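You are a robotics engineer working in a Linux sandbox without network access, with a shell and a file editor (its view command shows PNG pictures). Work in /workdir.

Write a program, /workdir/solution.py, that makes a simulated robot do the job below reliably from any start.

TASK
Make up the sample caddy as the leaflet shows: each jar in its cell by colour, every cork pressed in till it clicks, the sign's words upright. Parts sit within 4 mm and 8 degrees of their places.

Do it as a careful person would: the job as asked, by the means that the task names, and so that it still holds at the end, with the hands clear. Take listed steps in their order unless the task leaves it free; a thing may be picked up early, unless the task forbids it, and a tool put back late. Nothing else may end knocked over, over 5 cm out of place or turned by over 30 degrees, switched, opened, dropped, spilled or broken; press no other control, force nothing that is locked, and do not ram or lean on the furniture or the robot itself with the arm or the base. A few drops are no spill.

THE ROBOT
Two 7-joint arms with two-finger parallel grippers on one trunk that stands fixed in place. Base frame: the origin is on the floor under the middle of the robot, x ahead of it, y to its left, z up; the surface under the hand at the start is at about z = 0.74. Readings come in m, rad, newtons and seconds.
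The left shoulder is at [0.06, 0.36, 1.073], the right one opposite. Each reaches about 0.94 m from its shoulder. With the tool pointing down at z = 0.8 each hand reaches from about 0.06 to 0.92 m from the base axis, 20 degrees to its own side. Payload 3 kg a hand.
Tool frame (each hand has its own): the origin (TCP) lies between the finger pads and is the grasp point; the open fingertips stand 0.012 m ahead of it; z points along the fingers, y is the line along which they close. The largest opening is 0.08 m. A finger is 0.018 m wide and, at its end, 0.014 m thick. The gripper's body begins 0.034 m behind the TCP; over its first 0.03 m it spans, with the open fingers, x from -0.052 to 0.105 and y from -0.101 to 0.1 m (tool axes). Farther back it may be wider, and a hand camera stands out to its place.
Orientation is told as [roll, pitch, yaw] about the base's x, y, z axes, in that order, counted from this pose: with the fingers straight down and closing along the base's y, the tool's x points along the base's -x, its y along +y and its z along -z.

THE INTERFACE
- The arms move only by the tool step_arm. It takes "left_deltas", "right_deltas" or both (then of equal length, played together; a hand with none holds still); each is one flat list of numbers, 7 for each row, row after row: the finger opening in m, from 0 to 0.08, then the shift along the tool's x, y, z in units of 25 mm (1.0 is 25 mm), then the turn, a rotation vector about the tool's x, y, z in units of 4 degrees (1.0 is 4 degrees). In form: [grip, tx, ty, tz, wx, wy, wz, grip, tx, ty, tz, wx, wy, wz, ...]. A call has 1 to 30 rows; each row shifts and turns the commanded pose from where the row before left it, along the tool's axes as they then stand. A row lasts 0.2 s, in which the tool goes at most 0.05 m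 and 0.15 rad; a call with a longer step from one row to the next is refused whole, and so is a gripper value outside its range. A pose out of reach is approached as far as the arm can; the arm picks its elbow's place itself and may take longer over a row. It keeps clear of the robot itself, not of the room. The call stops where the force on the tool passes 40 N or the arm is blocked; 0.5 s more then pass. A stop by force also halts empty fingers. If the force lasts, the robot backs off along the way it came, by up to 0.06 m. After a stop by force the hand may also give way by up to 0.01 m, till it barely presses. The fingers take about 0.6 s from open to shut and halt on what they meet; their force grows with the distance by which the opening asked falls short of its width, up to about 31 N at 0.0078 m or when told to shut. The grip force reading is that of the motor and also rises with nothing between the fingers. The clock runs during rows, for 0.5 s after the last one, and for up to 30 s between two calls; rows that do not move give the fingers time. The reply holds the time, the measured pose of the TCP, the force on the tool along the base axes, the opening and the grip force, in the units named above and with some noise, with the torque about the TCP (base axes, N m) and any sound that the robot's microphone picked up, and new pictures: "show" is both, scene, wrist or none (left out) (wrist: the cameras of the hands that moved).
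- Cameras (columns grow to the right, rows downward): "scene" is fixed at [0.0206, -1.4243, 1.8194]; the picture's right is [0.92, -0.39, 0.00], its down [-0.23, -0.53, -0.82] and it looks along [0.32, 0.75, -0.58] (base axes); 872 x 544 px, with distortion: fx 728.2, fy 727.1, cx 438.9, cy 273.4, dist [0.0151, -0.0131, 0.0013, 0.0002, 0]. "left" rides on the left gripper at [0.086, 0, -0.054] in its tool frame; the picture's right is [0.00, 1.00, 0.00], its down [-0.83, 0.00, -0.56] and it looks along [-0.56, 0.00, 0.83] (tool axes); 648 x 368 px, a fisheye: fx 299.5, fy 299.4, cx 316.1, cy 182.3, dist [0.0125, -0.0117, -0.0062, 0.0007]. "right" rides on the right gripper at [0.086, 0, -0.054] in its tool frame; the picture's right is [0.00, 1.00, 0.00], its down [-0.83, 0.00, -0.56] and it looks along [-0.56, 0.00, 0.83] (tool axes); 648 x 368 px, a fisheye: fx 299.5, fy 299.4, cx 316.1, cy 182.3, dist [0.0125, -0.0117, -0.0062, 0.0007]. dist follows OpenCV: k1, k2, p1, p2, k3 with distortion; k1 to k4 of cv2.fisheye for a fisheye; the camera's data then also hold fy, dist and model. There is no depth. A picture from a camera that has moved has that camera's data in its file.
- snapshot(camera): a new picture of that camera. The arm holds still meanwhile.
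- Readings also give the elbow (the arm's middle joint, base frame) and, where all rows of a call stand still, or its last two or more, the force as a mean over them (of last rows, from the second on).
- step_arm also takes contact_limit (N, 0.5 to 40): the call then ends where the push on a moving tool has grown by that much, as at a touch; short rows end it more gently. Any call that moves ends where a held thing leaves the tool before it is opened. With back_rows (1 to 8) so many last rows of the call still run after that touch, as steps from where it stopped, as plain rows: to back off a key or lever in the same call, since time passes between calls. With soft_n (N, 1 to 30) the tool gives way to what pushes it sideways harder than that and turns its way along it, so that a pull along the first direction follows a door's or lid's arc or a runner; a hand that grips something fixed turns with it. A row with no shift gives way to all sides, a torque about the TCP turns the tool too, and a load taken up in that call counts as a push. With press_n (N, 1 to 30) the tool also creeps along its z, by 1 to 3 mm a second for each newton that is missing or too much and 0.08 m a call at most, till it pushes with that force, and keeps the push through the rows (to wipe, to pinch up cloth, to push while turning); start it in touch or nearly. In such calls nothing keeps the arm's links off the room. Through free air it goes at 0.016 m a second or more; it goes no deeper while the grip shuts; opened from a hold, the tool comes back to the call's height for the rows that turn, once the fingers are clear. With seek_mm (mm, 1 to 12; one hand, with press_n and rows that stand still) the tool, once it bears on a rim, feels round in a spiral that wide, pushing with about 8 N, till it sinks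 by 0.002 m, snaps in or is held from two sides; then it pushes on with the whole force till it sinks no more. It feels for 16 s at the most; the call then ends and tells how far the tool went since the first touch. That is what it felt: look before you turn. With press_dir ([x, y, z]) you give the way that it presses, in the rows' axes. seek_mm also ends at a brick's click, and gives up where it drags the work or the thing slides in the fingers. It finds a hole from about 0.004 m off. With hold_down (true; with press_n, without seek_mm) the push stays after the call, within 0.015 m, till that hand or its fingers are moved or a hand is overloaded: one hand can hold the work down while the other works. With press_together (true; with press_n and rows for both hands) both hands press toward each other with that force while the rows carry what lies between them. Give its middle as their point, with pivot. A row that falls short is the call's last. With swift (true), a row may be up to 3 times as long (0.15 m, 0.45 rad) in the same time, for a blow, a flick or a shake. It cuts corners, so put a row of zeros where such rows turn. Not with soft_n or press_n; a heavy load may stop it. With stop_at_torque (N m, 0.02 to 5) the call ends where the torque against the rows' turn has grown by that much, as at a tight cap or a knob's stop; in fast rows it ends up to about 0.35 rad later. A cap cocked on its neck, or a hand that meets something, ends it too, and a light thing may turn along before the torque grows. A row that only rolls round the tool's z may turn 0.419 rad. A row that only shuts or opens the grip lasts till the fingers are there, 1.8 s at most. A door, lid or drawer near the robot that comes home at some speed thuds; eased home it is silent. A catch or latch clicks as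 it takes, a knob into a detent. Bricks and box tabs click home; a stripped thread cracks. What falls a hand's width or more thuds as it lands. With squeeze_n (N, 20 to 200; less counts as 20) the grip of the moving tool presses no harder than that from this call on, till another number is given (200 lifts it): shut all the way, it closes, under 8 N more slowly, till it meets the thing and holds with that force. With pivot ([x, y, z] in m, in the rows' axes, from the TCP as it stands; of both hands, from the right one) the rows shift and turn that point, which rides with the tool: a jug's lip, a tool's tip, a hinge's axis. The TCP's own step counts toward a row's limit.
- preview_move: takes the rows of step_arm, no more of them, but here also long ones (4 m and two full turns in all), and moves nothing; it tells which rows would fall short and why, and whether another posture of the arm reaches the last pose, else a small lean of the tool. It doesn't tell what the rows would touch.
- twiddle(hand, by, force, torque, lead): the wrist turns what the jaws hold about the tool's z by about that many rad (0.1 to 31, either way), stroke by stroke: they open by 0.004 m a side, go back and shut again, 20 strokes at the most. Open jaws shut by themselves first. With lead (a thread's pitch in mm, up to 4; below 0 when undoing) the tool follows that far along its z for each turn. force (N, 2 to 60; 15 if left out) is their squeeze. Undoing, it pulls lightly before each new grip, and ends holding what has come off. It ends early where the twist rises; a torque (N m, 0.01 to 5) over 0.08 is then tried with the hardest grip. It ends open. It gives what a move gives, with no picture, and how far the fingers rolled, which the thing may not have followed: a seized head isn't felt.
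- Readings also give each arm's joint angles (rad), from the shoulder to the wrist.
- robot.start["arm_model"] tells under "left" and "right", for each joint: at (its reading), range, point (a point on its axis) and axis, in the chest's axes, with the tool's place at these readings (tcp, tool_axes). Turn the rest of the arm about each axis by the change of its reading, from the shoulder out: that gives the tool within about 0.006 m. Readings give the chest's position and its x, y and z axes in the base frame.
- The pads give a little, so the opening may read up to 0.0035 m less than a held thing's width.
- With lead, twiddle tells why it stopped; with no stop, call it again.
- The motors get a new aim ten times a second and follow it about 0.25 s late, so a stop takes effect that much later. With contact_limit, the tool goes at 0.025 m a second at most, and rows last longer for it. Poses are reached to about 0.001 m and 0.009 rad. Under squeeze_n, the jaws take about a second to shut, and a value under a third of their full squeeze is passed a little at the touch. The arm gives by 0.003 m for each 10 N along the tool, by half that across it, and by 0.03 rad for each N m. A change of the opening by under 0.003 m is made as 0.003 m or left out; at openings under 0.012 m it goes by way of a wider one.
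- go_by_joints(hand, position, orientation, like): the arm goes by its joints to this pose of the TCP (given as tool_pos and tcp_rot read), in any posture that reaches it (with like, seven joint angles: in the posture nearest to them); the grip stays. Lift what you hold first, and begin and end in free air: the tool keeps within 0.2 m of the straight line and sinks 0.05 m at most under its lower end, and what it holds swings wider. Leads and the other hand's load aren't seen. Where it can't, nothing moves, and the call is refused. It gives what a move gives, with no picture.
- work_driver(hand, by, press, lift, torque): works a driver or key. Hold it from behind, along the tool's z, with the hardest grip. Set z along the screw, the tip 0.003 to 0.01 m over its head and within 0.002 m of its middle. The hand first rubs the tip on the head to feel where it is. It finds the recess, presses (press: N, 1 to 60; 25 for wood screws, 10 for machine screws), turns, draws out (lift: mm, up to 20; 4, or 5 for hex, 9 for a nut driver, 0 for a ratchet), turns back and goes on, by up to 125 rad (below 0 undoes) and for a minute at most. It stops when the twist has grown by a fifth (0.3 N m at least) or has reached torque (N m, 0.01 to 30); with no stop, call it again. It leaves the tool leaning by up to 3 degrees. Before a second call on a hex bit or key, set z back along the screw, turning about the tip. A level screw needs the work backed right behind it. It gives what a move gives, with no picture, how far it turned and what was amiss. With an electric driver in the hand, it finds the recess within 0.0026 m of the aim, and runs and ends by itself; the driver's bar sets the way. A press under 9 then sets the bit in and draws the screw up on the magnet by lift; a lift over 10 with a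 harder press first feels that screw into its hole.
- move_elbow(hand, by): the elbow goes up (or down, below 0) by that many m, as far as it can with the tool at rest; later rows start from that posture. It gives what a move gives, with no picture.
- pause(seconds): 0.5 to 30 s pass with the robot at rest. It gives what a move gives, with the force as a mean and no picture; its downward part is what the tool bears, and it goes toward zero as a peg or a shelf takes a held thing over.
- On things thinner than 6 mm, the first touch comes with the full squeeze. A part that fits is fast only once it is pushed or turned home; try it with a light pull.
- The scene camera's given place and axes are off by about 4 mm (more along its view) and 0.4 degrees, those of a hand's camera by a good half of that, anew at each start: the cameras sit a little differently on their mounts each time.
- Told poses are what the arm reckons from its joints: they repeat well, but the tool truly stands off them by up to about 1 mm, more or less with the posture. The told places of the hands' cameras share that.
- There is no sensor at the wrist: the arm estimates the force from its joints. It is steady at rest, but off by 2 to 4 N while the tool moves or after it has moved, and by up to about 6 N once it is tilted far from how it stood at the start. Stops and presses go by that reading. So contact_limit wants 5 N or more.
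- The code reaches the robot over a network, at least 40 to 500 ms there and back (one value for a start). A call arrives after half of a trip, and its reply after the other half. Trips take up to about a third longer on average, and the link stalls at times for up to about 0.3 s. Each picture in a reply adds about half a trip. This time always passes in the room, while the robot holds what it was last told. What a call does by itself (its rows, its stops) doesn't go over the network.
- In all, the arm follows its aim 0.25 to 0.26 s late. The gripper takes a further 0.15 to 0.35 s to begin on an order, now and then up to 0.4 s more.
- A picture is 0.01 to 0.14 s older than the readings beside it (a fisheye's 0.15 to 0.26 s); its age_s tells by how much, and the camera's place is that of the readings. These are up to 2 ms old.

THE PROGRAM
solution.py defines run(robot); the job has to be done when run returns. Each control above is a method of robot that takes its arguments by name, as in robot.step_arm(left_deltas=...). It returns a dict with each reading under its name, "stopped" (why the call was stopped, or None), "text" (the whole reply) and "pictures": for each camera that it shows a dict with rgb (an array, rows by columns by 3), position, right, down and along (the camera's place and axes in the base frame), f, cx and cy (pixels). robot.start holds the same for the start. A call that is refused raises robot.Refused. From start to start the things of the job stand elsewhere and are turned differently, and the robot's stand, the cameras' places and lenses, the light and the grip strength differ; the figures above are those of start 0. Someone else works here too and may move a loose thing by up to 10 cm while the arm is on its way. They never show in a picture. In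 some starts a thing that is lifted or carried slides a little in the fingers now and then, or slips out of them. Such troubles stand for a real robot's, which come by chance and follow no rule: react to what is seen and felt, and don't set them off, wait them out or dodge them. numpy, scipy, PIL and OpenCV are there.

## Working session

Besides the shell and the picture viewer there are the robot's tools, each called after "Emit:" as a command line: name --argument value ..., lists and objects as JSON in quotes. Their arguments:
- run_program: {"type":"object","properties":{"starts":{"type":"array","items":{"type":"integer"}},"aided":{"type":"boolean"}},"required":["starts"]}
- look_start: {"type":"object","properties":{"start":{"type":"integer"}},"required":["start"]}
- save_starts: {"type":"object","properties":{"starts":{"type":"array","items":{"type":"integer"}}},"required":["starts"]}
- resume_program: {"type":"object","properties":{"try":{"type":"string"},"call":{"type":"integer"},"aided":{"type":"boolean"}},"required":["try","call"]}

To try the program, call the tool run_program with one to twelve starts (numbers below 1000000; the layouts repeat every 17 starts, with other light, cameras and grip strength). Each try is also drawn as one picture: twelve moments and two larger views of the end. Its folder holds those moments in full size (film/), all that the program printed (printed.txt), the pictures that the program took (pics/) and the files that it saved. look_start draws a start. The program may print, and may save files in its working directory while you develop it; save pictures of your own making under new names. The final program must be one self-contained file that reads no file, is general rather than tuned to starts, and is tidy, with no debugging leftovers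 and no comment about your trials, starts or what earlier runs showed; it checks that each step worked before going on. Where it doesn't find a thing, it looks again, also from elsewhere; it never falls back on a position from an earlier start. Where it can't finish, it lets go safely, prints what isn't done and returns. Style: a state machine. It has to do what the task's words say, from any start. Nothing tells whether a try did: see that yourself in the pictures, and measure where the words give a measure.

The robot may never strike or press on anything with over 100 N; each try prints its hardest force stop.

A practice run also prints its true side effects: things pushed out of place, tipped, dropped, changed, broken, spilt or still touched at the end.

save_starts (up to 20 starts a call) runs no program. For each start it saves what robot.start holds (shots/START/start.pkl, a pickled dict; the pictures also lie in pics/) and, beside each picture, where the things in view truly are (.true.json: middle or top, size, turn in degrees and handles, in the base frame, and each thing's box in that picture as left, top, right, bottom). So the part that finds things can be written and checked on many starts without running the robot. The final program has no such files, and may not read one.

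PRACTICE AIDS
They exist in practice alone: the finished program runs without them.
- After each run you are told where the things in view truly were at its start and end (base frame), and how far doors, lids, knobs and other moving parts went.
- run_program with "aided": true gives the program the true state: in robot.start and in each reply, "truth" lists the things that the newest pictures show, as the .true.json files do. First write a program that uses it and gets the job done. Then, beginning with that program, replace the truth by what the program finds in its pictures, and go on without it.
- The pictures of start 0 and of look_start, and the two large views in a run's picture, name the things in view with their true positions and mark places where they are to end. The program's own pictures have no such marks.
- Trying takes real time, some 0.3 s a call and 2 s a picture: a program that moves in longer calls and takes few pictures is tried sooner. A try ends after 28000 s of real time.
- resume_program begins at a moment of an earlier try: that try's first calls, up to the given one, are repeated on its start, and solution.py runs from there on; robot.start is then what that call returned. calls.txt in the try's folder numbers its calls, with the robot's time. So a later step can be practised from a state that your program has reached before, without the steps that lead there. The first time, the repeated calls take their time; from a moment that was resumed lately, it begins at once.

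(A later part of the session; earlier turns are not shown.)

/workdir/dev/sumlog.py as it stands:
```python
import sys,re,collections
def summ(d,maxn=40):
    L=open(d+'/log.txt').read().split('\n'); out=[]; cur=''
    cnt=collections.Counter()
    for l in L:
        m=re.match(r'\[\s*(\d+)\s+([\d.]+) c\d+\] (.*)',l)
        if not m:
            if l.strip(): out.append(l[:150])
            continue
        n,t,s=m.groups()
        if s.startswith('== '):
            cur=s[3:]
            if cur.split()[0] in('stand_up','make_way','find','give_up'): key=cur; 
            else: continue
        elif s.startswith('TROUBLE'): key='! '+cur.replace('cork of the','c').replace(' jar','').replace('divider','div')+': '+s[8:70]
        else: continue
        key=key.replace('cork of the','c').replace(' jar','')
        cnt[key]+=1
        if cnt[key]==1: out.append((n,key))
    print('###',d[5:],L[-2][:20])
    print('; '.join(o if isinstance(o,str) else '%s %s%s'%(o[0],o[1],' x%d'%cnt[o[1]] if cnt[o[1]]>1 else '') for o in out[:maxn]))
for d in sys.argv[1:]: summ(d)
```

```bash
cd /workdir; python3 dev/sumlog.py runs/015_start* | cut -c1-220
```

```text
### 015_start51 [424 970.0 c83] END
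162 stand_up orange; 190 find c red; 290 make_way c purple; 307 stand_up c purple x2; 344 ! take spoon: the sign has slipped out of the fingers; 359 find sign x11; 362 ! find sign: the sign is not found x11; 413 give_up 
### 015_start52 [463 972.4 c71] END
67 ! insert first short div: the first short divider does not go in x2; 81 ! press first short div: the first short divider is not home x7; 258 find c red; 310 stand_up c green; 358 stand_up c orange x2; 395 stand_up c p
### 015_start55 [354 744.1 c54] END
119 stand_up red; 198 find c red
### 015_start56 [379 845.0 c58] END
74 ! press first short div: the first short divider is not home x3; 207 find c red; 306 make_way c purple; 314 stand_up c purple x2
### 015_start57 [712 1732.1 c109] EN
69 ! insert first short div: the first short divider does not go in x8; 81 ! insert first short div: stopped in row 1 (right hand): the force on the tool passed it x3; 133 give_up first short divider; 155 ! press second 
### 015_start58 [397 912.7 c84] END
94 ! insert second short div: the second short divider does not go in; 191 find c red; 290 make_way c purple x2; 292 ! make_way c purple: the c purple is out of reach; 293 find c purple; 312 stand_up c purple x2
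### 015_start60 [363 742.6 c50] END
118 ! insert red: the red has slipped out of the fingers; 119 find red x2; 121 ! find red: the red is not found; 197 find c red; 232 stand_up c yellow
### 015_start61 [385 820.3 c65] END
142 ! take blue: the blue is not where it was; 143 find blue; 181 find c red; 216 stand_up c yellow; 277 stand_up c orange; 298 make_way c purple; 314 stand_up c purple; 325 ! insert c purple: it found no way there; noth
### 015_start62 [369 811.2 c57] END
96 ! insert second short div: the second short divider does not go in; 126 stand_up red; 202 find c red; 309 stand_up c purple
### 015_start64 [377 1155.5 c318] EN
178 find c red x2; 198 ! take c red: the c red did not come between the fingers; 291 ! take c purple: the c purple is not where it was; 292 find c purple x10; 294 make_way c purple x10; 301 ! make_way c purple: the c pur
### 015_start65 [326 680.7 c51] END
104 ! take red: the red is not where it was; 105 find red; 179 find c red
### 015_start66 [371 787.3 c61] END
185 find c red; 284 make_way c purple; 292 stand_up c purple x2
```

```bash
cd /workdir; grep -n "" runs/015_start57/log.txt | sed -n '60,215p' | cut -c1-230
```

```text
60:[ 29  90.3 c11]   play r 14   [460.2 -30.4 1009.6] err [0.0 0.0 0.0] [0.00 0.15 -0.02] w 2.6 F [-1.8, 0.9, -0.6] j3 0.6  | vs truth [0.1 -0.4 0.4] tilt 0 yaw -90.0
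61:[ 30  93.9 c11]   play l 11 L  [390.9 35.4 1069.6] err [0.5 -0.3 -0.3] [0.12 0.12 -0.08] w 30.4 F [-2.0, 2.1, 2.4] j3 -0.4 
62:[ 31  95.2 c11]   play l 3   [463.5 78.7 1094.6] err [0.5 -0.0 -0.4] [-0.23 0.01 -0.23] w 30.4 F [0.4, 0.7, -1.4] j3 -0.6 
63:[ 32  96.4 c11]   play l 2   [463.2 43.8 1034.5] err [0.4 0.1 0.1] [-0.11 -0.09 -0.06] w 30.4 F [0.1, 1.8, 1.2] j3 -0.6 
64:[ 33  98.2 c11]   play l 4  {'contact_limit': 9} [462.9 28.6 1008.7] err [0.2 -0.0 0.3] [-0.11 -0.09 -0.06] w 30.4 F [1.2, -0.8, 1.5] j3 -0.6 
65:[ 34  99.4 c11]   play l 1   [462.1 28.5 1008.7] err [-0.6 -0.1 0.3] [-0.12 -0.09 -0.29] w 2.6 F [-1.6, -0.3, 1.5] j3 -0.6 
66:[ 35 100.6 c11]   play r 1   [460.3 -30.4 1009.1] err [0.1 0.0 -0.5] [0.00 0.10 -0.22] w 29.6 F [-1.9, 0.6, -0.8] j3 0.6 
67:[ 36 101.6 c11]   play r 2   [459.9 -60.9 1061.5] err [-0.3 -0.5 -0.0] [0.00 0.10 -0.22] w 29.6 F [-1.1, 0.3, -0.7] j3 0.6 
68:[ 36 101.6 c11]   < pass_sign 
69:[ 37 104.5 c11]   play l 11   [470.6 369.7 1020.0] err [0.6 -0.3 0.0] [0.00 0.00 -0.22] w 2.6 F [0.1, -0.3, 0.8] j3 -0.6  | vs truth [-0.0 0.1 -1.3] tilt 30 yaw -60.0
70:[ 38 108.6 c12]   play r 16 L  [786.3 -222.3 908.6] err [0.3 -0.1 -0.6] [-0.11 0.11 0.06] w 32.5 F [0.5, -0.1, 0.9] j3 0.1 
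71:[ 38 108.6 c12]     settle 0.72 [833.8 -222.2 748.0] tilt 0.0 yaw -90.1 moved [-1.9 -0.0 0.0]
72:[ 39 112.6 c12]   play r 15 L  [789.0 -221.8 845.4] err [0.2 0.3 0.4] [-0.29 0.00 -0.09] w 32.5 F [-0.5, -0.2, -0.6] j3 0.4 
73:[ 39 112.6 c12]     settle 0.67 [835.4 -221.7 748.0] tilt 0.0 yaw -89.9 moved [1.6 0.4 0.0]
74:[ 40 113.7 c12]   play r 1   [791.2 -221.5 814.9] err [0.8 0.3 -0.1] [-0.29 0.00 -0.27] w 32.5 F [0.7, 0.2, 0.2] j3 0.3 
75:[ 41 115.5 c12]   play r 4  {'contact_limit': 9} [791.0 -221.6 785.8] err [0.6 0.2 0.8] [-0.29 0.00 -0.27] w 32.5 F [-1.1, -0.5, 0.4] j3 0.3 
76:[ 42 116.7 c12]   play r 1   [791.2 -221.9 785.2] err [0.8 -0.1 0.2] [-0.29 0.00 -0.27] w 2.3 F [-1.1, -0.6, 0.4] j3 0.3 
77:[ 43 118.1 c12]   play r 3  {'contact_limit': 15} [790.6 -221.5 805.3] err [0.2 0.3 0.3] [-0.29 0.00 -0.27] w 2.3 F [0.0, -0.4, -0.2] j3 0.3  | vs truth [-0.4 0.6 0.1] tilt 0 yaw -90.0
78:[ 43 118.1 c12] == insert long divider
79:[ 44 122.2 c12]   play r 15 L  [404.3 34.7 852.1] err [0.3 0.1 0.9] [0.00 -0.00 0.00] w 2.3 F [-1.1, -0.2, 0.2] j3 0.6  | vs truth [0.3 -0.2 -0.1] tilt 0 yaw -90.0
80:[ 44 122.2 c12]     settle 0.91 [408.5 18.5 740.0] tilt 0.0 yaw -90.1 moved [-2.9 -0.2 0.0]
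81:[ 44 122.2 c12]   see_caddy  | vs truth [-1.5 -0.5 0.0] tilt 0 yaw -90.0
82:[ 44 122.2 c12]   see_load 1 long divider score 0.86 slid [-0.5 1.3 -0.0] [0.1 -0.1 -0.1]  | vs truth [-1.0 0.3 -0.1] tilt 0 yaw -90.0 | was  [0.3 -0.2 -0.1] tilt 0 yaw -90.0
83:[ 45 123.1 c12]   play r 1   [402.2 34.2 833.4] err [0.3 0.3 1.1] [0.00 -0.00 0.00] w 2.3 F [-0.5, 0.4, -0.3] j3 0.5  | vs truth [-2.1 0.8 0.2] tilt 0 yaw -90.0
84:[ 46 123.9 c12]   play r 1   [402.3 34.4 828.4] err [0.3 0.8 1.3] [0.00 -0.00 0.12] w 2.3 F [-0.3, 0.1, -0.5] j3 0.5  | vs truth [-2.0 0.0 0.2] tilt 0 yaw -90.0
85:[ 47 124.8 c12]   play r 1   [402.6 33.4 824.0] err [0.7 0.3 1.2] [0.00 -0.00 0.06] w 2.3 F [-0.1, -1.2, 0.3] j3 0.5  | vs truth [-1.7 1.0 -0.2] tilt 0 yaw -90.0
86:[ 47 124.8 c12]   > sink
87:[ 48 126.5 c12]   play r 4  {'contact_limit': 6} [402.0 34.2 806.2] err [0.1 1.1 0.2] [0.00 -0.00 0.06] w 2.3 F [0.8, 0.2, -1.4] j3 0.5  | vs truth [-1.3 0.8 0.0] tilt 0 yaw -90.0
88:[ 48 126.5 c12]     TEXT ['stopped in row 3 (right hand): TOUCH']
89:[ 49 134.1 c12]   play r 2  {'press_n': 10, 'seek_mm': 3} [401.2 33.5 791.2] err [0.0 0.0 0.0] [0.00 0.00 0.00] w 2.3 F [0.7, -0.5, 1.5] j3 0.5  | vs truth [-0.9 1.2 0.0] tilt 1 yaw -90.0
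90:[ 49 134.1 c12]     TEXT ['the right tool went since the first touch: [-0.0014, -0.001, 0.0]', 'stopped in row 2 (right hand): it sank and bears again, or is held from two sides;']
91:[ 49 134.1 c12]   < sink 
92:[ 50 135.3 c12]   play r 1   [401.2 33.5 791.2] err [0.0 0.0 0.0] [0.00 0.00 0.00] w 12.2 F [1.1, 0.3, 0.2] j3 0.5 
93:[ 51 136.3 c12]   play r 2   [401.5 33.4 841.2] err [0.3 -0.1 -0.0] [-0.00 -0.11 0.00] w 12.2 F [0.2, 0.8, -0.4] j3 0.6 
94:[ 51 136.3 c12] == press long divider
95:[ 51 136.3 c12]   > tamp
96:[ 52 137.7 c12]   play r 3 L  [401.1 34.8 841.0] err [0.1 0.2 -0.0] [-0.00 0.00 0.06] w 12.2 F [0.3, 0.9, -0.7] j3 0.6 
97:[ 52 137.7 c12]     settle 0.90 [407.6 17.5 740.0] tilt 0.0 yaw -89.8 moved [-0.9 -1.1 0.0]
98:[ 52 137.7 c12]   see_caddy  | vs truth [-1.4 -0.5 0.0] tilt 0 yaw -90.0
99:[ 53 139.1 c12]   play r 1   [401.1 34.8 841.0] err [0.1 0.2 -0.0] [-0.00 0.00 0.06] w 0.0 F [0.4, 0.9, -0.7] j3 0.6 
100:[ 54 141.4 c12]   play r 4  {'contact_limit': 6} [400.5 33.6 806.3] err [0.4 0.1 -0.0] [-0.00 0.00 0.06] w 0.0 F [-0.3, -0.8, 1.2] j3 0.5 
101:[ 54 141.4 c12]     TEXT ['stopped in row 4 (right hand): TOUCH']
102:[ 55 143.6 c12]   play r 8  {'press_n': 10} [400.6 33.8 806.1] err [0.5 0.3 -0.2] [-0.00 -0.06 0.06] w 0.0 F [-2.1, -2.9, 8.7] j3 0.5 
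103:[ 56 144.6 c12]   play r 2   [400.4 33.2 851.6] err [0.0 0.0 0.0] [-0.00 0.00 0.06] w 0.0 F [-0.5, -0.7, 1.0] j3 0.6 
104:[ 56 144.6 c12]   < tamp 9.999999999998899e-05
105:[ 56 144.6 c12] == check long divider
106:[ 57 148.1 c12]   play r 9 L  [406.8 39.4 872.3] err [0.0 0.3 0.8] [0.24 -0.10 -0.01] w 79.5 F [0.2, -0.8, 1.1] j3 0.5 
107:[ 57 148.1 c12]     settle 0.91 [407.7 17.7 740.0] tilt 0.0 yaw -89.7 moved [0.1 0.3 0.0]
108:[ 57 148.1 c12]   see_caddy  | vs truth [-1.3 -0.3 0.0] tilt 0 yaw -90.0
109:[ 57 148.1 c12]     settle 0.83 [400.2 33.5 754.0] tilt 0.0 yaw -89.7 moved [0.1 -0.2 0.0]
110:[ 57 148.1 c12] == take first short divider
111:[ 58 152.1 c13]   play r 12 L  [694.9 -221.3 910.7] err [-0.7 0.6 1.5] [0.00 -0.11 0.00] w 31.9 F [-0.5, 0.9, -0.9] j3 0.2 
112:[ 58 152.1 c13]     settle 0.81 [833.1 -221.3 748.0] tilt 0.0 yaw -90.1 moved [-2.3 0.5 0.0]
113:[ 59 156.1 c13]   play r 15 L  [698.1 -220.7 847.6] err [0.0 0.0 0.0] [-0.17 -0.11 0.15] w 31.9 F [0.9, -0.2, 0.5] j3 0.4 
114:[ 59 156.1 c13]     settle 0.72 [833.7 -221.9 748.0] tilt 0.0 yaw -90.0 moved [0.6 -0.6 0.0]
115:[ 60 157.0 c13]   play r 1   [698.9 -221.4 815.3] err [0.2 0.4 0.3] [-0.17 -0.23 0.11] w 31.9 F [0.9, 0.4, 0.2] j3 0.4 
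116:[ 61 158.8 c13]   play r 4  {'contact_limit': 9} [699.0 -221.9 784.6] err [0.3 -0.1 -0.4] [-0.17 -0.11 0.11] w 31.9 F [0.0, 0.1, 0.2] j3 0.4 
117:[ 62 160.2 c13]   play r 1   [699.7 -222.2 784.9] err [1.0 -0.4 -0.1] [-0.17 -0.23 0.11] w 2.3 F [2.5, 0.0, 0.0] j3 0.4 
118:[ 63 161.7 c13]   play r 3  {'contact_limit': 15} [698.5 -221.0 804.6] err [-0.2 0.8 -0.4] [-0.17 -0.11 0.05] w 2.3 F [-0.8, 0.7, -0.3] j3 0.4  | vs truth [-0.5 0.4 -0.3] tilt 0 yaw -90.0
119:[ 63 161.7 c13] == insert first short divider
120:[ 64 165.6 c13]   play r 15 L  [399.2 58.2 849.4] err [-0.3 0.0 -1.5] [-0.00 0.23 -0.01] w 2.3 F [0.9, -0.3, -0.3] j3 0.3  | vs truth [0.5 0.2 -0.5] tilt 0 yaw -180.0
121:[ 64 165.6 c13]     settle 0.90 [406.4 18.0 740.0] tilt 0.0 yaw -90.3 moved [-1.3 0.3 0.0]
122:[ 64 165.6 c13]   see_caddy  | vs truth [-2.6 -0.0 0.0] tilt 0 yaw -90.0
123:[ 64 165.6 c13]   see_load 1 first short divider score 0.69 slid [0.1 0.0 0.3] [0.0 -0.0 0.0]  | vs truth [0.5 0.2 -0.7] tilt 0 yaw -180.0 | was  [0.5 0.2 -0.5] tilt 0 yaw -180.0
124:[ 65 166.6 c13]   play r 1   [398.7 58.1 833.9] err [-0.4 -0.4 -0.7] [0.02 -0.17 0.15] w 2.3 F [0.2, -1.1, -0.4] j3 0.2  | vs truth [0.2 0.1 -0.2] tilt 0 yaw 180.0
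125:[ 66 167.4 c13]   play r 1   [399.1 59.0 827.3] err [-0.1 0.1 -1.6] [0.04 -0.46 0.30] w 2.3 F [-0.5, 0.0, -1.0] j3 0.2  | vs truth [-0.5 0.0 -0.8] tilt 0 yaw 180.0
126:[ 67 168.2 c13]   play r 1   [398.9 57.9 824.6] err [-0.0 -0.5 -1.1] [-0.11 -0.12 0.01] w 2.3 F [0.2, 0.1, -0.6] j3 0.2  | vs truth [0.1 -0.1 -0.5] tilt 0 yaw 179.0
127:[ 67 168.2 c13]   > sink
128:[ 68 169.3 c13]   play r 2  {'contact_limit': 6} [398.7 57.9 820.3] err [-0.2 -0.5 -0.2] [-0.11 -0.12 0.01] w 2.3 F [-0.9, 0.7, 0.3] j3 0.3  | vs truth [-0.1 -0.1 -0.8] tilt 1 yaw 179.0
129:[ 68 169.3 c13]     TEXT ['stopped in row 2 (right hand): TOUCH']
130:[ 69 174.3 c13]   play r 2  {'press_n': 10, 'seek_mm': 3} [402.5 58.5 811.4] err [0.0 0.0 0.0] [0.00 0.00 0.00] w 2.3 F [-0.6, -0.7, 0.4] j3 0.4  | vs truth [0.2 0.4 -0.6] tilt 10 yaw -180.0
131:[ 69 174.3 c13]     TEXT ['the right tool went since the first touch: [0.0038, 0.0004, -0.0086]', 'stopped in row 2 (right hand): it sank and bears again, or is held from two sides;']
132:[ 69 174.3 c13] TROUBLE the first short divider does not go in
133:[ 69 174.3 c13] == recover first short divider
134:[ 70 176.9 c13]   play r 6  {'contact_limit': 25} [402.8 58.3 861.6] err [0.3 -0.2 0.2] [0.11 0.06 0.04] w 2.3 F [-0.3, -0.2, -1.1] j3 0.4  | vs truth [0.5 0.2 -0.4] tilt 10 yaw -180.0
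135:[ 70 176.9 c13] == insert first short divider
136:[ 71 178.5 c13]   play r 4 L  [398.2 58.8 851.3] err [-0.6 0.3 0.2] [0.02 0.05 -0.01] w 2.3 F [-0.1, 0.1, -0.5] j3 0.3  | vs truth [0.5 -0.2 -0.8] tilt 1 yaw 180.0
137:[ 71 178.5 c13]     settle 0.91 [407.2 17.8 740.0] tilt 0.0 yaw -89.8 moved [0.8 -0.2 0.0]
138:[ 71 178.5 c13]   see_caddy  | vs truth [-1.8 -0.2 0.0] tilt 0 yaw -90.0
139:[ 71 178.5 c13]   see_load 1 first short divider score 0.75 slid [0.1 -0.2 0.3] [-0.0 -0.0 0.1]  | vs truth [0.4 -0.4 -1.1] tilt 1 yaw 180.0 | was  [0.5 -0.2 -0.8] tilt 1 yaw 180.0
140:[ 72 179.5 c13]   play r 1   [399.9 58.1 833.5] err [0.0 -0.1 0.2] [0.11 0.11 -0.16] w 2.3 F [-0.6, -0.3, 0.3] j3 0.3  | vs truth [0.1 -0.0 -0.9] tilt 1 yaw -180.0
141:[ 73 180.3 c13]   play r 1   [398.9 58.5 828.2] err [-0.4 -0.0 0.0] [-0.01 0.11 -0.16] w 2.3 F [0.3, -0.2, 0.2] j3 0.3  | vs truth [0.1 0.3 -1.2] tilt 1 yaw -180.0
142:[ 74 181.1 c13]   play r 1   [399.4 58.5 824.9] err [-0.3 -0.0 0.5] [0.11 0.11 -0.16] w 2.3 F [0.2, -0.2, 0.3] j3 0.3  | vs truth [0.6 0.4 -0.5] tilt 1 yaw -180.0
143:[ 74 181.1 c13]   > sink
144:[ 75 182.3 c13]   play r 2  {'contact_limit': 6} [399.4 58.3 818.4] err [-0.3 -0.2 0.1] [-0.01 0.11 -0.16] w 2.3 F [0.2, -0.6, 0.8] j3 0.3  | vs truth [0.6 0.1 -1.0] tilt 3 yaw -180.0
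145:[ 75 182.3 c13]     TEXT ['stopped in row 2 (right hand): TOUCH']
146:[ 76 199.5 c13]   play r 2  {'press_n': 10, 'seek_mm': 3} [398.9 57.1 810.5] err [-0.8 -1.4 -7.8] [-0.81 1.48 -0.37] w 2.3 F [3.0, 3.0, 6.2] j3 0.3  | vs truth [1.7 -0.3 -1.9] tilt 11 yaw 180.0
147:[ 76 199.5 c13]     TEXT ['the right tool went since the first touch: [-0.0011, -0.0015, -0.0066]']
148:[ 76 199.5 c13] TROUBLE the first short divider does not go in
149:[ 76 199.5 c13] == recover first short divider
150:[ 77 202.1 c13]   play r 6  {'contact_limit': 25} [398.4 55.7 855.4] err [0.0 0.0 0.0] [0.00 0.00 0.00] w 2.3 F [-0.6, -0.6, -1.0] j3 0.3  | vs truth [2.2 0.1 -2.0] tilt 11 yaw 179.0
151:[ 77 202.1 c13] == insert first short divider
152:[ 78 203.5 c13]   play r 3 L  [398.5 58.6 852.4] err [-0.8 0.1 1.0] [0.09 0.05 -0.31] w 2.3 F [-0.8, 0.0, -0.1] j3 0.3  | vs truth [1.7 0.5 -1.0] tilt 10 yaw 180.0
153:[ 78 203.5 c13]     settle 0.64 [406.3 16.8 740.0] tilt 0.0 yaw -89.3 moved [-0.9 -1.0 0.0]
154:[ 78 203.5 c13]   see_caddy  | vs truth [-1.7 -0.2 0.0] tilt 0 yaw -89.0
155:[ 78 203.5 c13]   see_load 1 first short divider score 0.76 slid [3.6 -0.1 -3.3] [0.0 11.7 0.0]  | vs truth [-1.9 0.4 2.3] tilt 10 yaw 180.0 | was  [1.7 0.5 -1.0] tilt 10 yaw 180.0
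156:[ 79 204.7 c13]   play r 2   [400.2 57.8 833.4] err [0.6 0.4 3.9] [0.69 -0.22 -0.07] w 2.3 F [0.8, -1.5, 5.9] j3 0.1  | vs truth [-2.2 -0.3 0.9] tilt 3 yaw -179.0
157:[ 80 205.5 c13]   play r 1   [399.7 57.3 830.5] err [1.5 0.2 9.0] [1.07 -0.74 -0.28] w 2.6 F [0.9, -6.7, 18.0] j3 0.1  | vs truth [-1.6 -0.9 1.0] tilt 4 yaw -179.0
158:[ 81 206.6 c13]   play r 1   [399.6 57.4 831.2] err [0.0 0.0 0.0] [0.00 0.00 0.00] w 2.6 F [0.2, -0.5, 5.7] j3 0.1  | vs truth [-2.8 -0.6 0.7] tilt 5 yaw -179.0
159:[ 81 206.6 c13]     TEXT ['stopped in row 1 (right hand): the force on the tool passed its limit at 40 N (the readings are from after the']
160:[ 81 206.6 c13] TROUBLE stopped in row 1 (right hand): the force on the tool passed its limit at 40 N (the readings are from after the stop); the commanded pose is now the measured one
161:[ 81 206.6 c13] == recover first short divider
162:[ 82 209.2 c13]   play r 6  {'contact_limit': 25} [399.3 57.5 878.0] err [0.0 0.0 0.0] [0.00 0.00 0.00] w 2.3 F [-0.5, -0.4, 0.7] j3 0.2  | vs truth [-2.2 -0.6 0.5] tilt 4 yaw -179.0
163:[ 82 209.2 c13] == insert first short divider
164:[ 83 210.6 c13]   play r 3 L  [399.1 57.8 848.3] err [0.3 0.3 -0.2] [-0.03 0.23 0.16] w 2.3 F [-0.3, 1.4, -0.3] j3 0.1  | vs truth [-2.4 -0.5 0.8] tilt 3 yaw -179.0
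165:[ 83 210.6 c13]     settle 0.71 [406.3 16.9 740.0] tilt 0.0 yaw -89.4 moved [-0.0 0.1 0.0]
166:[ 83 210.6 c13]   see_caddy  | vs truth [-1.7 -0.1 0.0] tilt 0 yaw -89.0
167:[ 83 210.6 c13]   see_load 1 first short divider score 0.80 slid [-1.6 0.2 -0.5] [-0.1 -5.7 -0.2]  | vs truth [-0.9 -0.2 1.6] tilt 3 yaw -179.0 | was  [-2.4 -0.5 0.8] tilt 3 yaw -179.0
168:[ 84 211.6 c14]   play r 1   [400.4 58.2 837.9] err [2.0 1.1 8.0] [0.11 -0.64 -0.28] w 2.3 F [1.0, -3.8, 16.1] j3 0.2  | vs truth [-0.7 0.2 2.2] tilt 1 yaw -180.0
169:[ 85 212.4 c14]   play r 1   [400.1 58.3 833.2] err [3.5 2.1 16.6] [0.58 -1.27 -0.63] w 2.6 F [0.5, -7.2, 34.4] j3 0.2  | vs truth [-2.1 0.4 0.5] tilt 4 yaw 180.0
170:[ 86 213.3 c14]   play r 1   [401.4 58.0 832.6] err [0.0 0.0 0.0] [0.00 0.00 0.00] w 2.6 F [1.0, 0.5, 4.2] j3 0.2  | vs truth [-2.8 0.2 0.9] tilt 7 yaw 180.0
171:[ 86 213.3 c14]     TEXT ['stopped in row 1 (right hand): the force on the tool passed its limit at 52 N (the readings are from after the']
172:[ 86 213.3 c14] TROUBLE stopped in row 1 (right hand): the force on the tool passed its limit at 52 N (the readings are from after the stop); the commanded pose is now the measured one
173:[ 86 213.3 c14] == recover first short divider
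174:[ 87 215.8 c14]   play r 6  {'contact_limit': 25} [400.5 58.3 881.1] err [-0.9 0.3 -1.5] [-0.40 -0.00 0.18] w 2.3 F [-1.1, -0.8, 0.0] j3 0.2  | vs truth [-2.7 -0.6 0.4] tilt 7 yaw -180.0
175:[ 87 215.8 c14] == insert first short divider
176:[ 88 217.3 c14]   play r 3 L  [397.4 58.2 846.5] err [0.0 0.0 0.0] [-0.40 0.04 0.08] w 2.3 F [-0.9, 2.3, 2.0] j3 0.2  | vs truth [-2.9 0.1 0.8] tilt 6 yaw -179.0
177:[ 88 217.3 c14]     settle 0.48 [406.3 15.8 740.0] tilt 0.0 yaw -89.0 moved [0.1 -1.1 0.0]
178:[ 88 217.3 c14]   see_caddy  | vs truth [-1.7 -1.2 0.0] tilt 0 yaw -89.0
179:[ 88 217.3 c14]   see_load 1 first short divider score 0.85 slid [-2.0 0.0 -0.6] [-0.2 -7.8 0.2]  | vs truth [-1.0 0.2 1.6] tilt 6 yaw -179.0 | was  [-2.9 0.1 0.8] tilt 6 yaw -179.0
180:[ 89 218.4 c14]   play r 2   [401.1 58.9 836.8] err [2.7 2.7 7.8] [0.10 -0.82 0.11] w 2.3 F [0.3, 4.7, 15.9] j3 0.3  | vs truth [-0.9 -0.0 1.8] tilt 2 yaw -179.0
181:[ 90 219.2 c14]   play r 1   [399.8 56.6 828.2] err [4.2 3.1 12.1] [1.19 -0.93 0.01] w 2.9 F [0.4, 1.8, 24.3] j3 0.3  | vs truth [-0.4 -0.2 1.2] tilt 5 yaw -179.0
182:[ 91 220.2 c14]   play r 1   [400.6 57.4 830.5] err [0.0 0.0 0.0] [0.00 0.00 0.00] w 2.6 F [0.0, 0.7, 5.1] j3 0.3  | vs truth [-0.5 -0.4 1.5] tilt 3 yaw -179.0
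183:[ 91 220.2 c14]     TEXT ['stopped in row 1 (right hand): the force on the tool passed its limit at 43 N (the readings are from after the']
184:[ 91 220.2 c14] TROUBLE stopped in row 1 (right hand): the force on the tool passed its limit at 43 N (the readings are from after the stop); the commanded pose is now the measured one
185:[ 91 220.2 c14] == recover first short divider
186:[ 92 222.8 c14]   play r 6  {'contact_limit': 25} [400.0 57.2 877.2] err [0.0 0.0 0.0] [-0.63 0.11 0.13] w 2.3 F [0.0, 0.2, 0.0] j3 0.3  | vs truth [-1.1 0.3 1.2] tilt 2 yaw -179.0
187:[ 92 222.8 c14] == insert first short divider
188:[ 93 224.3 c14]   play r 3 L  [399.2 56.0 846.4] err [0.8 -0.2 -0.6] [-0.40 0.15 0.12] w 2.3 F [-0.1, 0.1, 0.1] j3 0.3  | vs truth [-1.0 -0.1 1.4] tilt 2 yaw -179.0
189:[ 93 224.3 c14]     settle 0.82 [406.5 16.9 740.0] tilt 0.0 yaw -89.4 moved [0.1 1.1 0.0]
190:[ 93 224.3 c14]   see_caddy  | vs truth [-1.5 -0.1 0.0] tilt 0 yaw -89.0
191:[ 93 224.3 c14]   see_load 1 first short divider score 0.78 slid [0.1 -0.2 0.2] [-0.1 0.0 0.1]  | vs truth [-1.1 -0.3 1.2] tilt 2 yaw -179.0 | was  [-1.0 -0.1 1.4] tilt 2 yaw -179.0
192:[ 94 225.2 c14]   play r 1   [398.5 57.6 830.0] err [0.5 -0.1 0.2] [0.00 0.00 0.00] w 2.3 F [-0.2, 0.9, 1.2] j3 0.3  | vs truth [-0.8 0.3 1.8] tilt 2 yaw -179.0
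193:[ 95 226.0 c14]   play r 1   [398.9 57.3 823.5] err [0.6 -0.4 -0.5] [0.14 -0.07 -0.06] w 2.3 F [-0.2, 0.8, 0.3] j3 0.3  | vs truth [-1.4 0.1 1.3] tilt 2 yaw -179.0
194:[ 96 226.8 c14]   play r 1   [399.0 57.2 819.7] err [0.8 -0.7 -1.0] [0.02 -0.07 -0.17] w 2.3 F [-0.7, 1.2, 0.3] j3 0.3  | vs truth [-1.3 -0.0 1.5] tilt 2 yaw -179.0
195:[ 96 226.8 c14]   > sink
196:[ 97 228.1 c14]   play r 2  {'contact_limit': 6} [399.7 57.6 812.3] err [1.5 -0.3 -0.1] [0.02 -0.18 -0.17] w 2.3 F [-0.5, 1.0, -0.6] j3 0.3  | vs truth [-0.5 0.4 1.1] tilt 1 yaw -179.0
197:[ 97 228.1 c14]     TEXT ['stopped in row 2 (right hand): TOUCH']
198:[ 98 241.0 c14]   play r 2  {'press_n': 10, 'seek_mm': 3} [399.4 53.6 811.4] err [0.0 0.0 0.0] [0.00 0.00 0.00] w 2.3 F [-1.1, 1.5, 1.0] j3 0.3  | vs truth [-0.6 -0.4 1.2] tilt 1 yaw -179.0
199:[ 98 241.0 c14]     TEXT ['the right tool went since the first touch: [0.0001, -0.0039, -0.0005]', 'stopped in row 2 (right hand): it sank and bears again, or is held from two sides;']
200:[ 98 241.0 c14] TROUBLE the first short divider does not go in
201:[ 98 241.0 c14] == recover first short divider
202:[ 99 243.6 c14]   play r 6  {'contact_limit': 25} [398.6 53.2 861.7] err [-0.8 -0.4 0.3] [-0.11 -0.00 0.12] w 2.3 F [0.1, -0.9, -0.3] j3 0.3  | vs truth [-1.4 0.1 1.5] tilt 1 yaw -179.0
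203:[ 99 243.6 c14] == insert first short divider
204:[100 245.0 c14]   play r 3 L  [398.3 57.5 846.7] err [-0.5 -0.1 -0.5] [-0.15 0.16 0.06] w 2.3 F [-1.3, 0.1, 0.4] j3 0.3  | vs truth [-1.0 0.2 1.5] tilt 1 yaw -179.0
205:[100 245.0 c14]     settle 0.84 [407.2 14.3 740.0] tilt 0.0 yaw -89.3 moved [0.8 -2.5 0.0]
206:[100 245.0 c14]   see_caddy  | vs truth [-1.8 0.3 0.0] tilt 0 yaw -89.0
207:[100 245.0 c14]   see_load 1 first short divider score 0.80 slid [-0.0 0.3 -0.0] [0.1 -0.0 -0.1]  | vs truth [-1.0 0.6 1.5] tilt 1 yaw -179.0 | was  [-1.0 0.2 1.5] tilt 1 yaw -179.0
208:[101 246.0 c14]   play r 1   [400.3 54.7 829.4] err [0.3 0.0 -0.3] [0.13 0.06 0.03] w 2.3 F [-1.6, 0.2, -0.7] j3 0.3  | vs truth [-1.0 -0.1 1.2] tilt 1 yaw -179.0
209:[102 246.8 c14]   play r 1   [399.0 54.4 824.4] err [-0.2 -0.2 -0.1] [0.00 0.19 0.06] w 2.3 F [-0.9, 0.7, -0.5] j3 0.3  | vs truth [-1.3 0.5 1.2] tilt 1 yaw -179.0
210:[103 247.6 c14]   play r 1   [399.2 54.9 819.9] err [-0.5 0.1 -0.4] [0.00 0.19 0.18] w 2.3 F [-1.1, 0.7, -0.8] j3 0.3  | vs truth [-1.1 -0.0 1.7] tilt 1 yaw -179.0
211:[103 247.6 c14]   > sink
212:[104 248.9 c14]   play r 2  {'contact_limit': 6} [399.7 54.9 812.3] err [-0.0 0.1 -0.1] [-0.11 0.13 0.07] w 2.3 F [-0.7, 0.0, -1.4] j3 0.3  | vs truth [-0.6 -0.0 1.1] tilt 1 yaw -179.0
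213:[104 248.9 c14]     TEXT ['stopped in row 2 (right hand): TOUCH']
214:[105 261.1 c14]   play r 2  {'press_n': 10, 'seek_mm': 3} [398.0 55.0 811.6] err [0.0 0.0 0.0] [0.00 0.00 0.00] w 2.3 F [-0.8, 0.7, 1.0] j3 0.3  | vs truth [-1.2 0.2 1.4] tilt 0 yaw -178.0
215:[105 261.1 c14]     TEXT ['the right tool went since the first touch: [-0.0016, -0.0003, -0.0004]', 'stopped in row 2 (right hand): the force on the tool passed its limit at 40 N (the readings are from after the']
```

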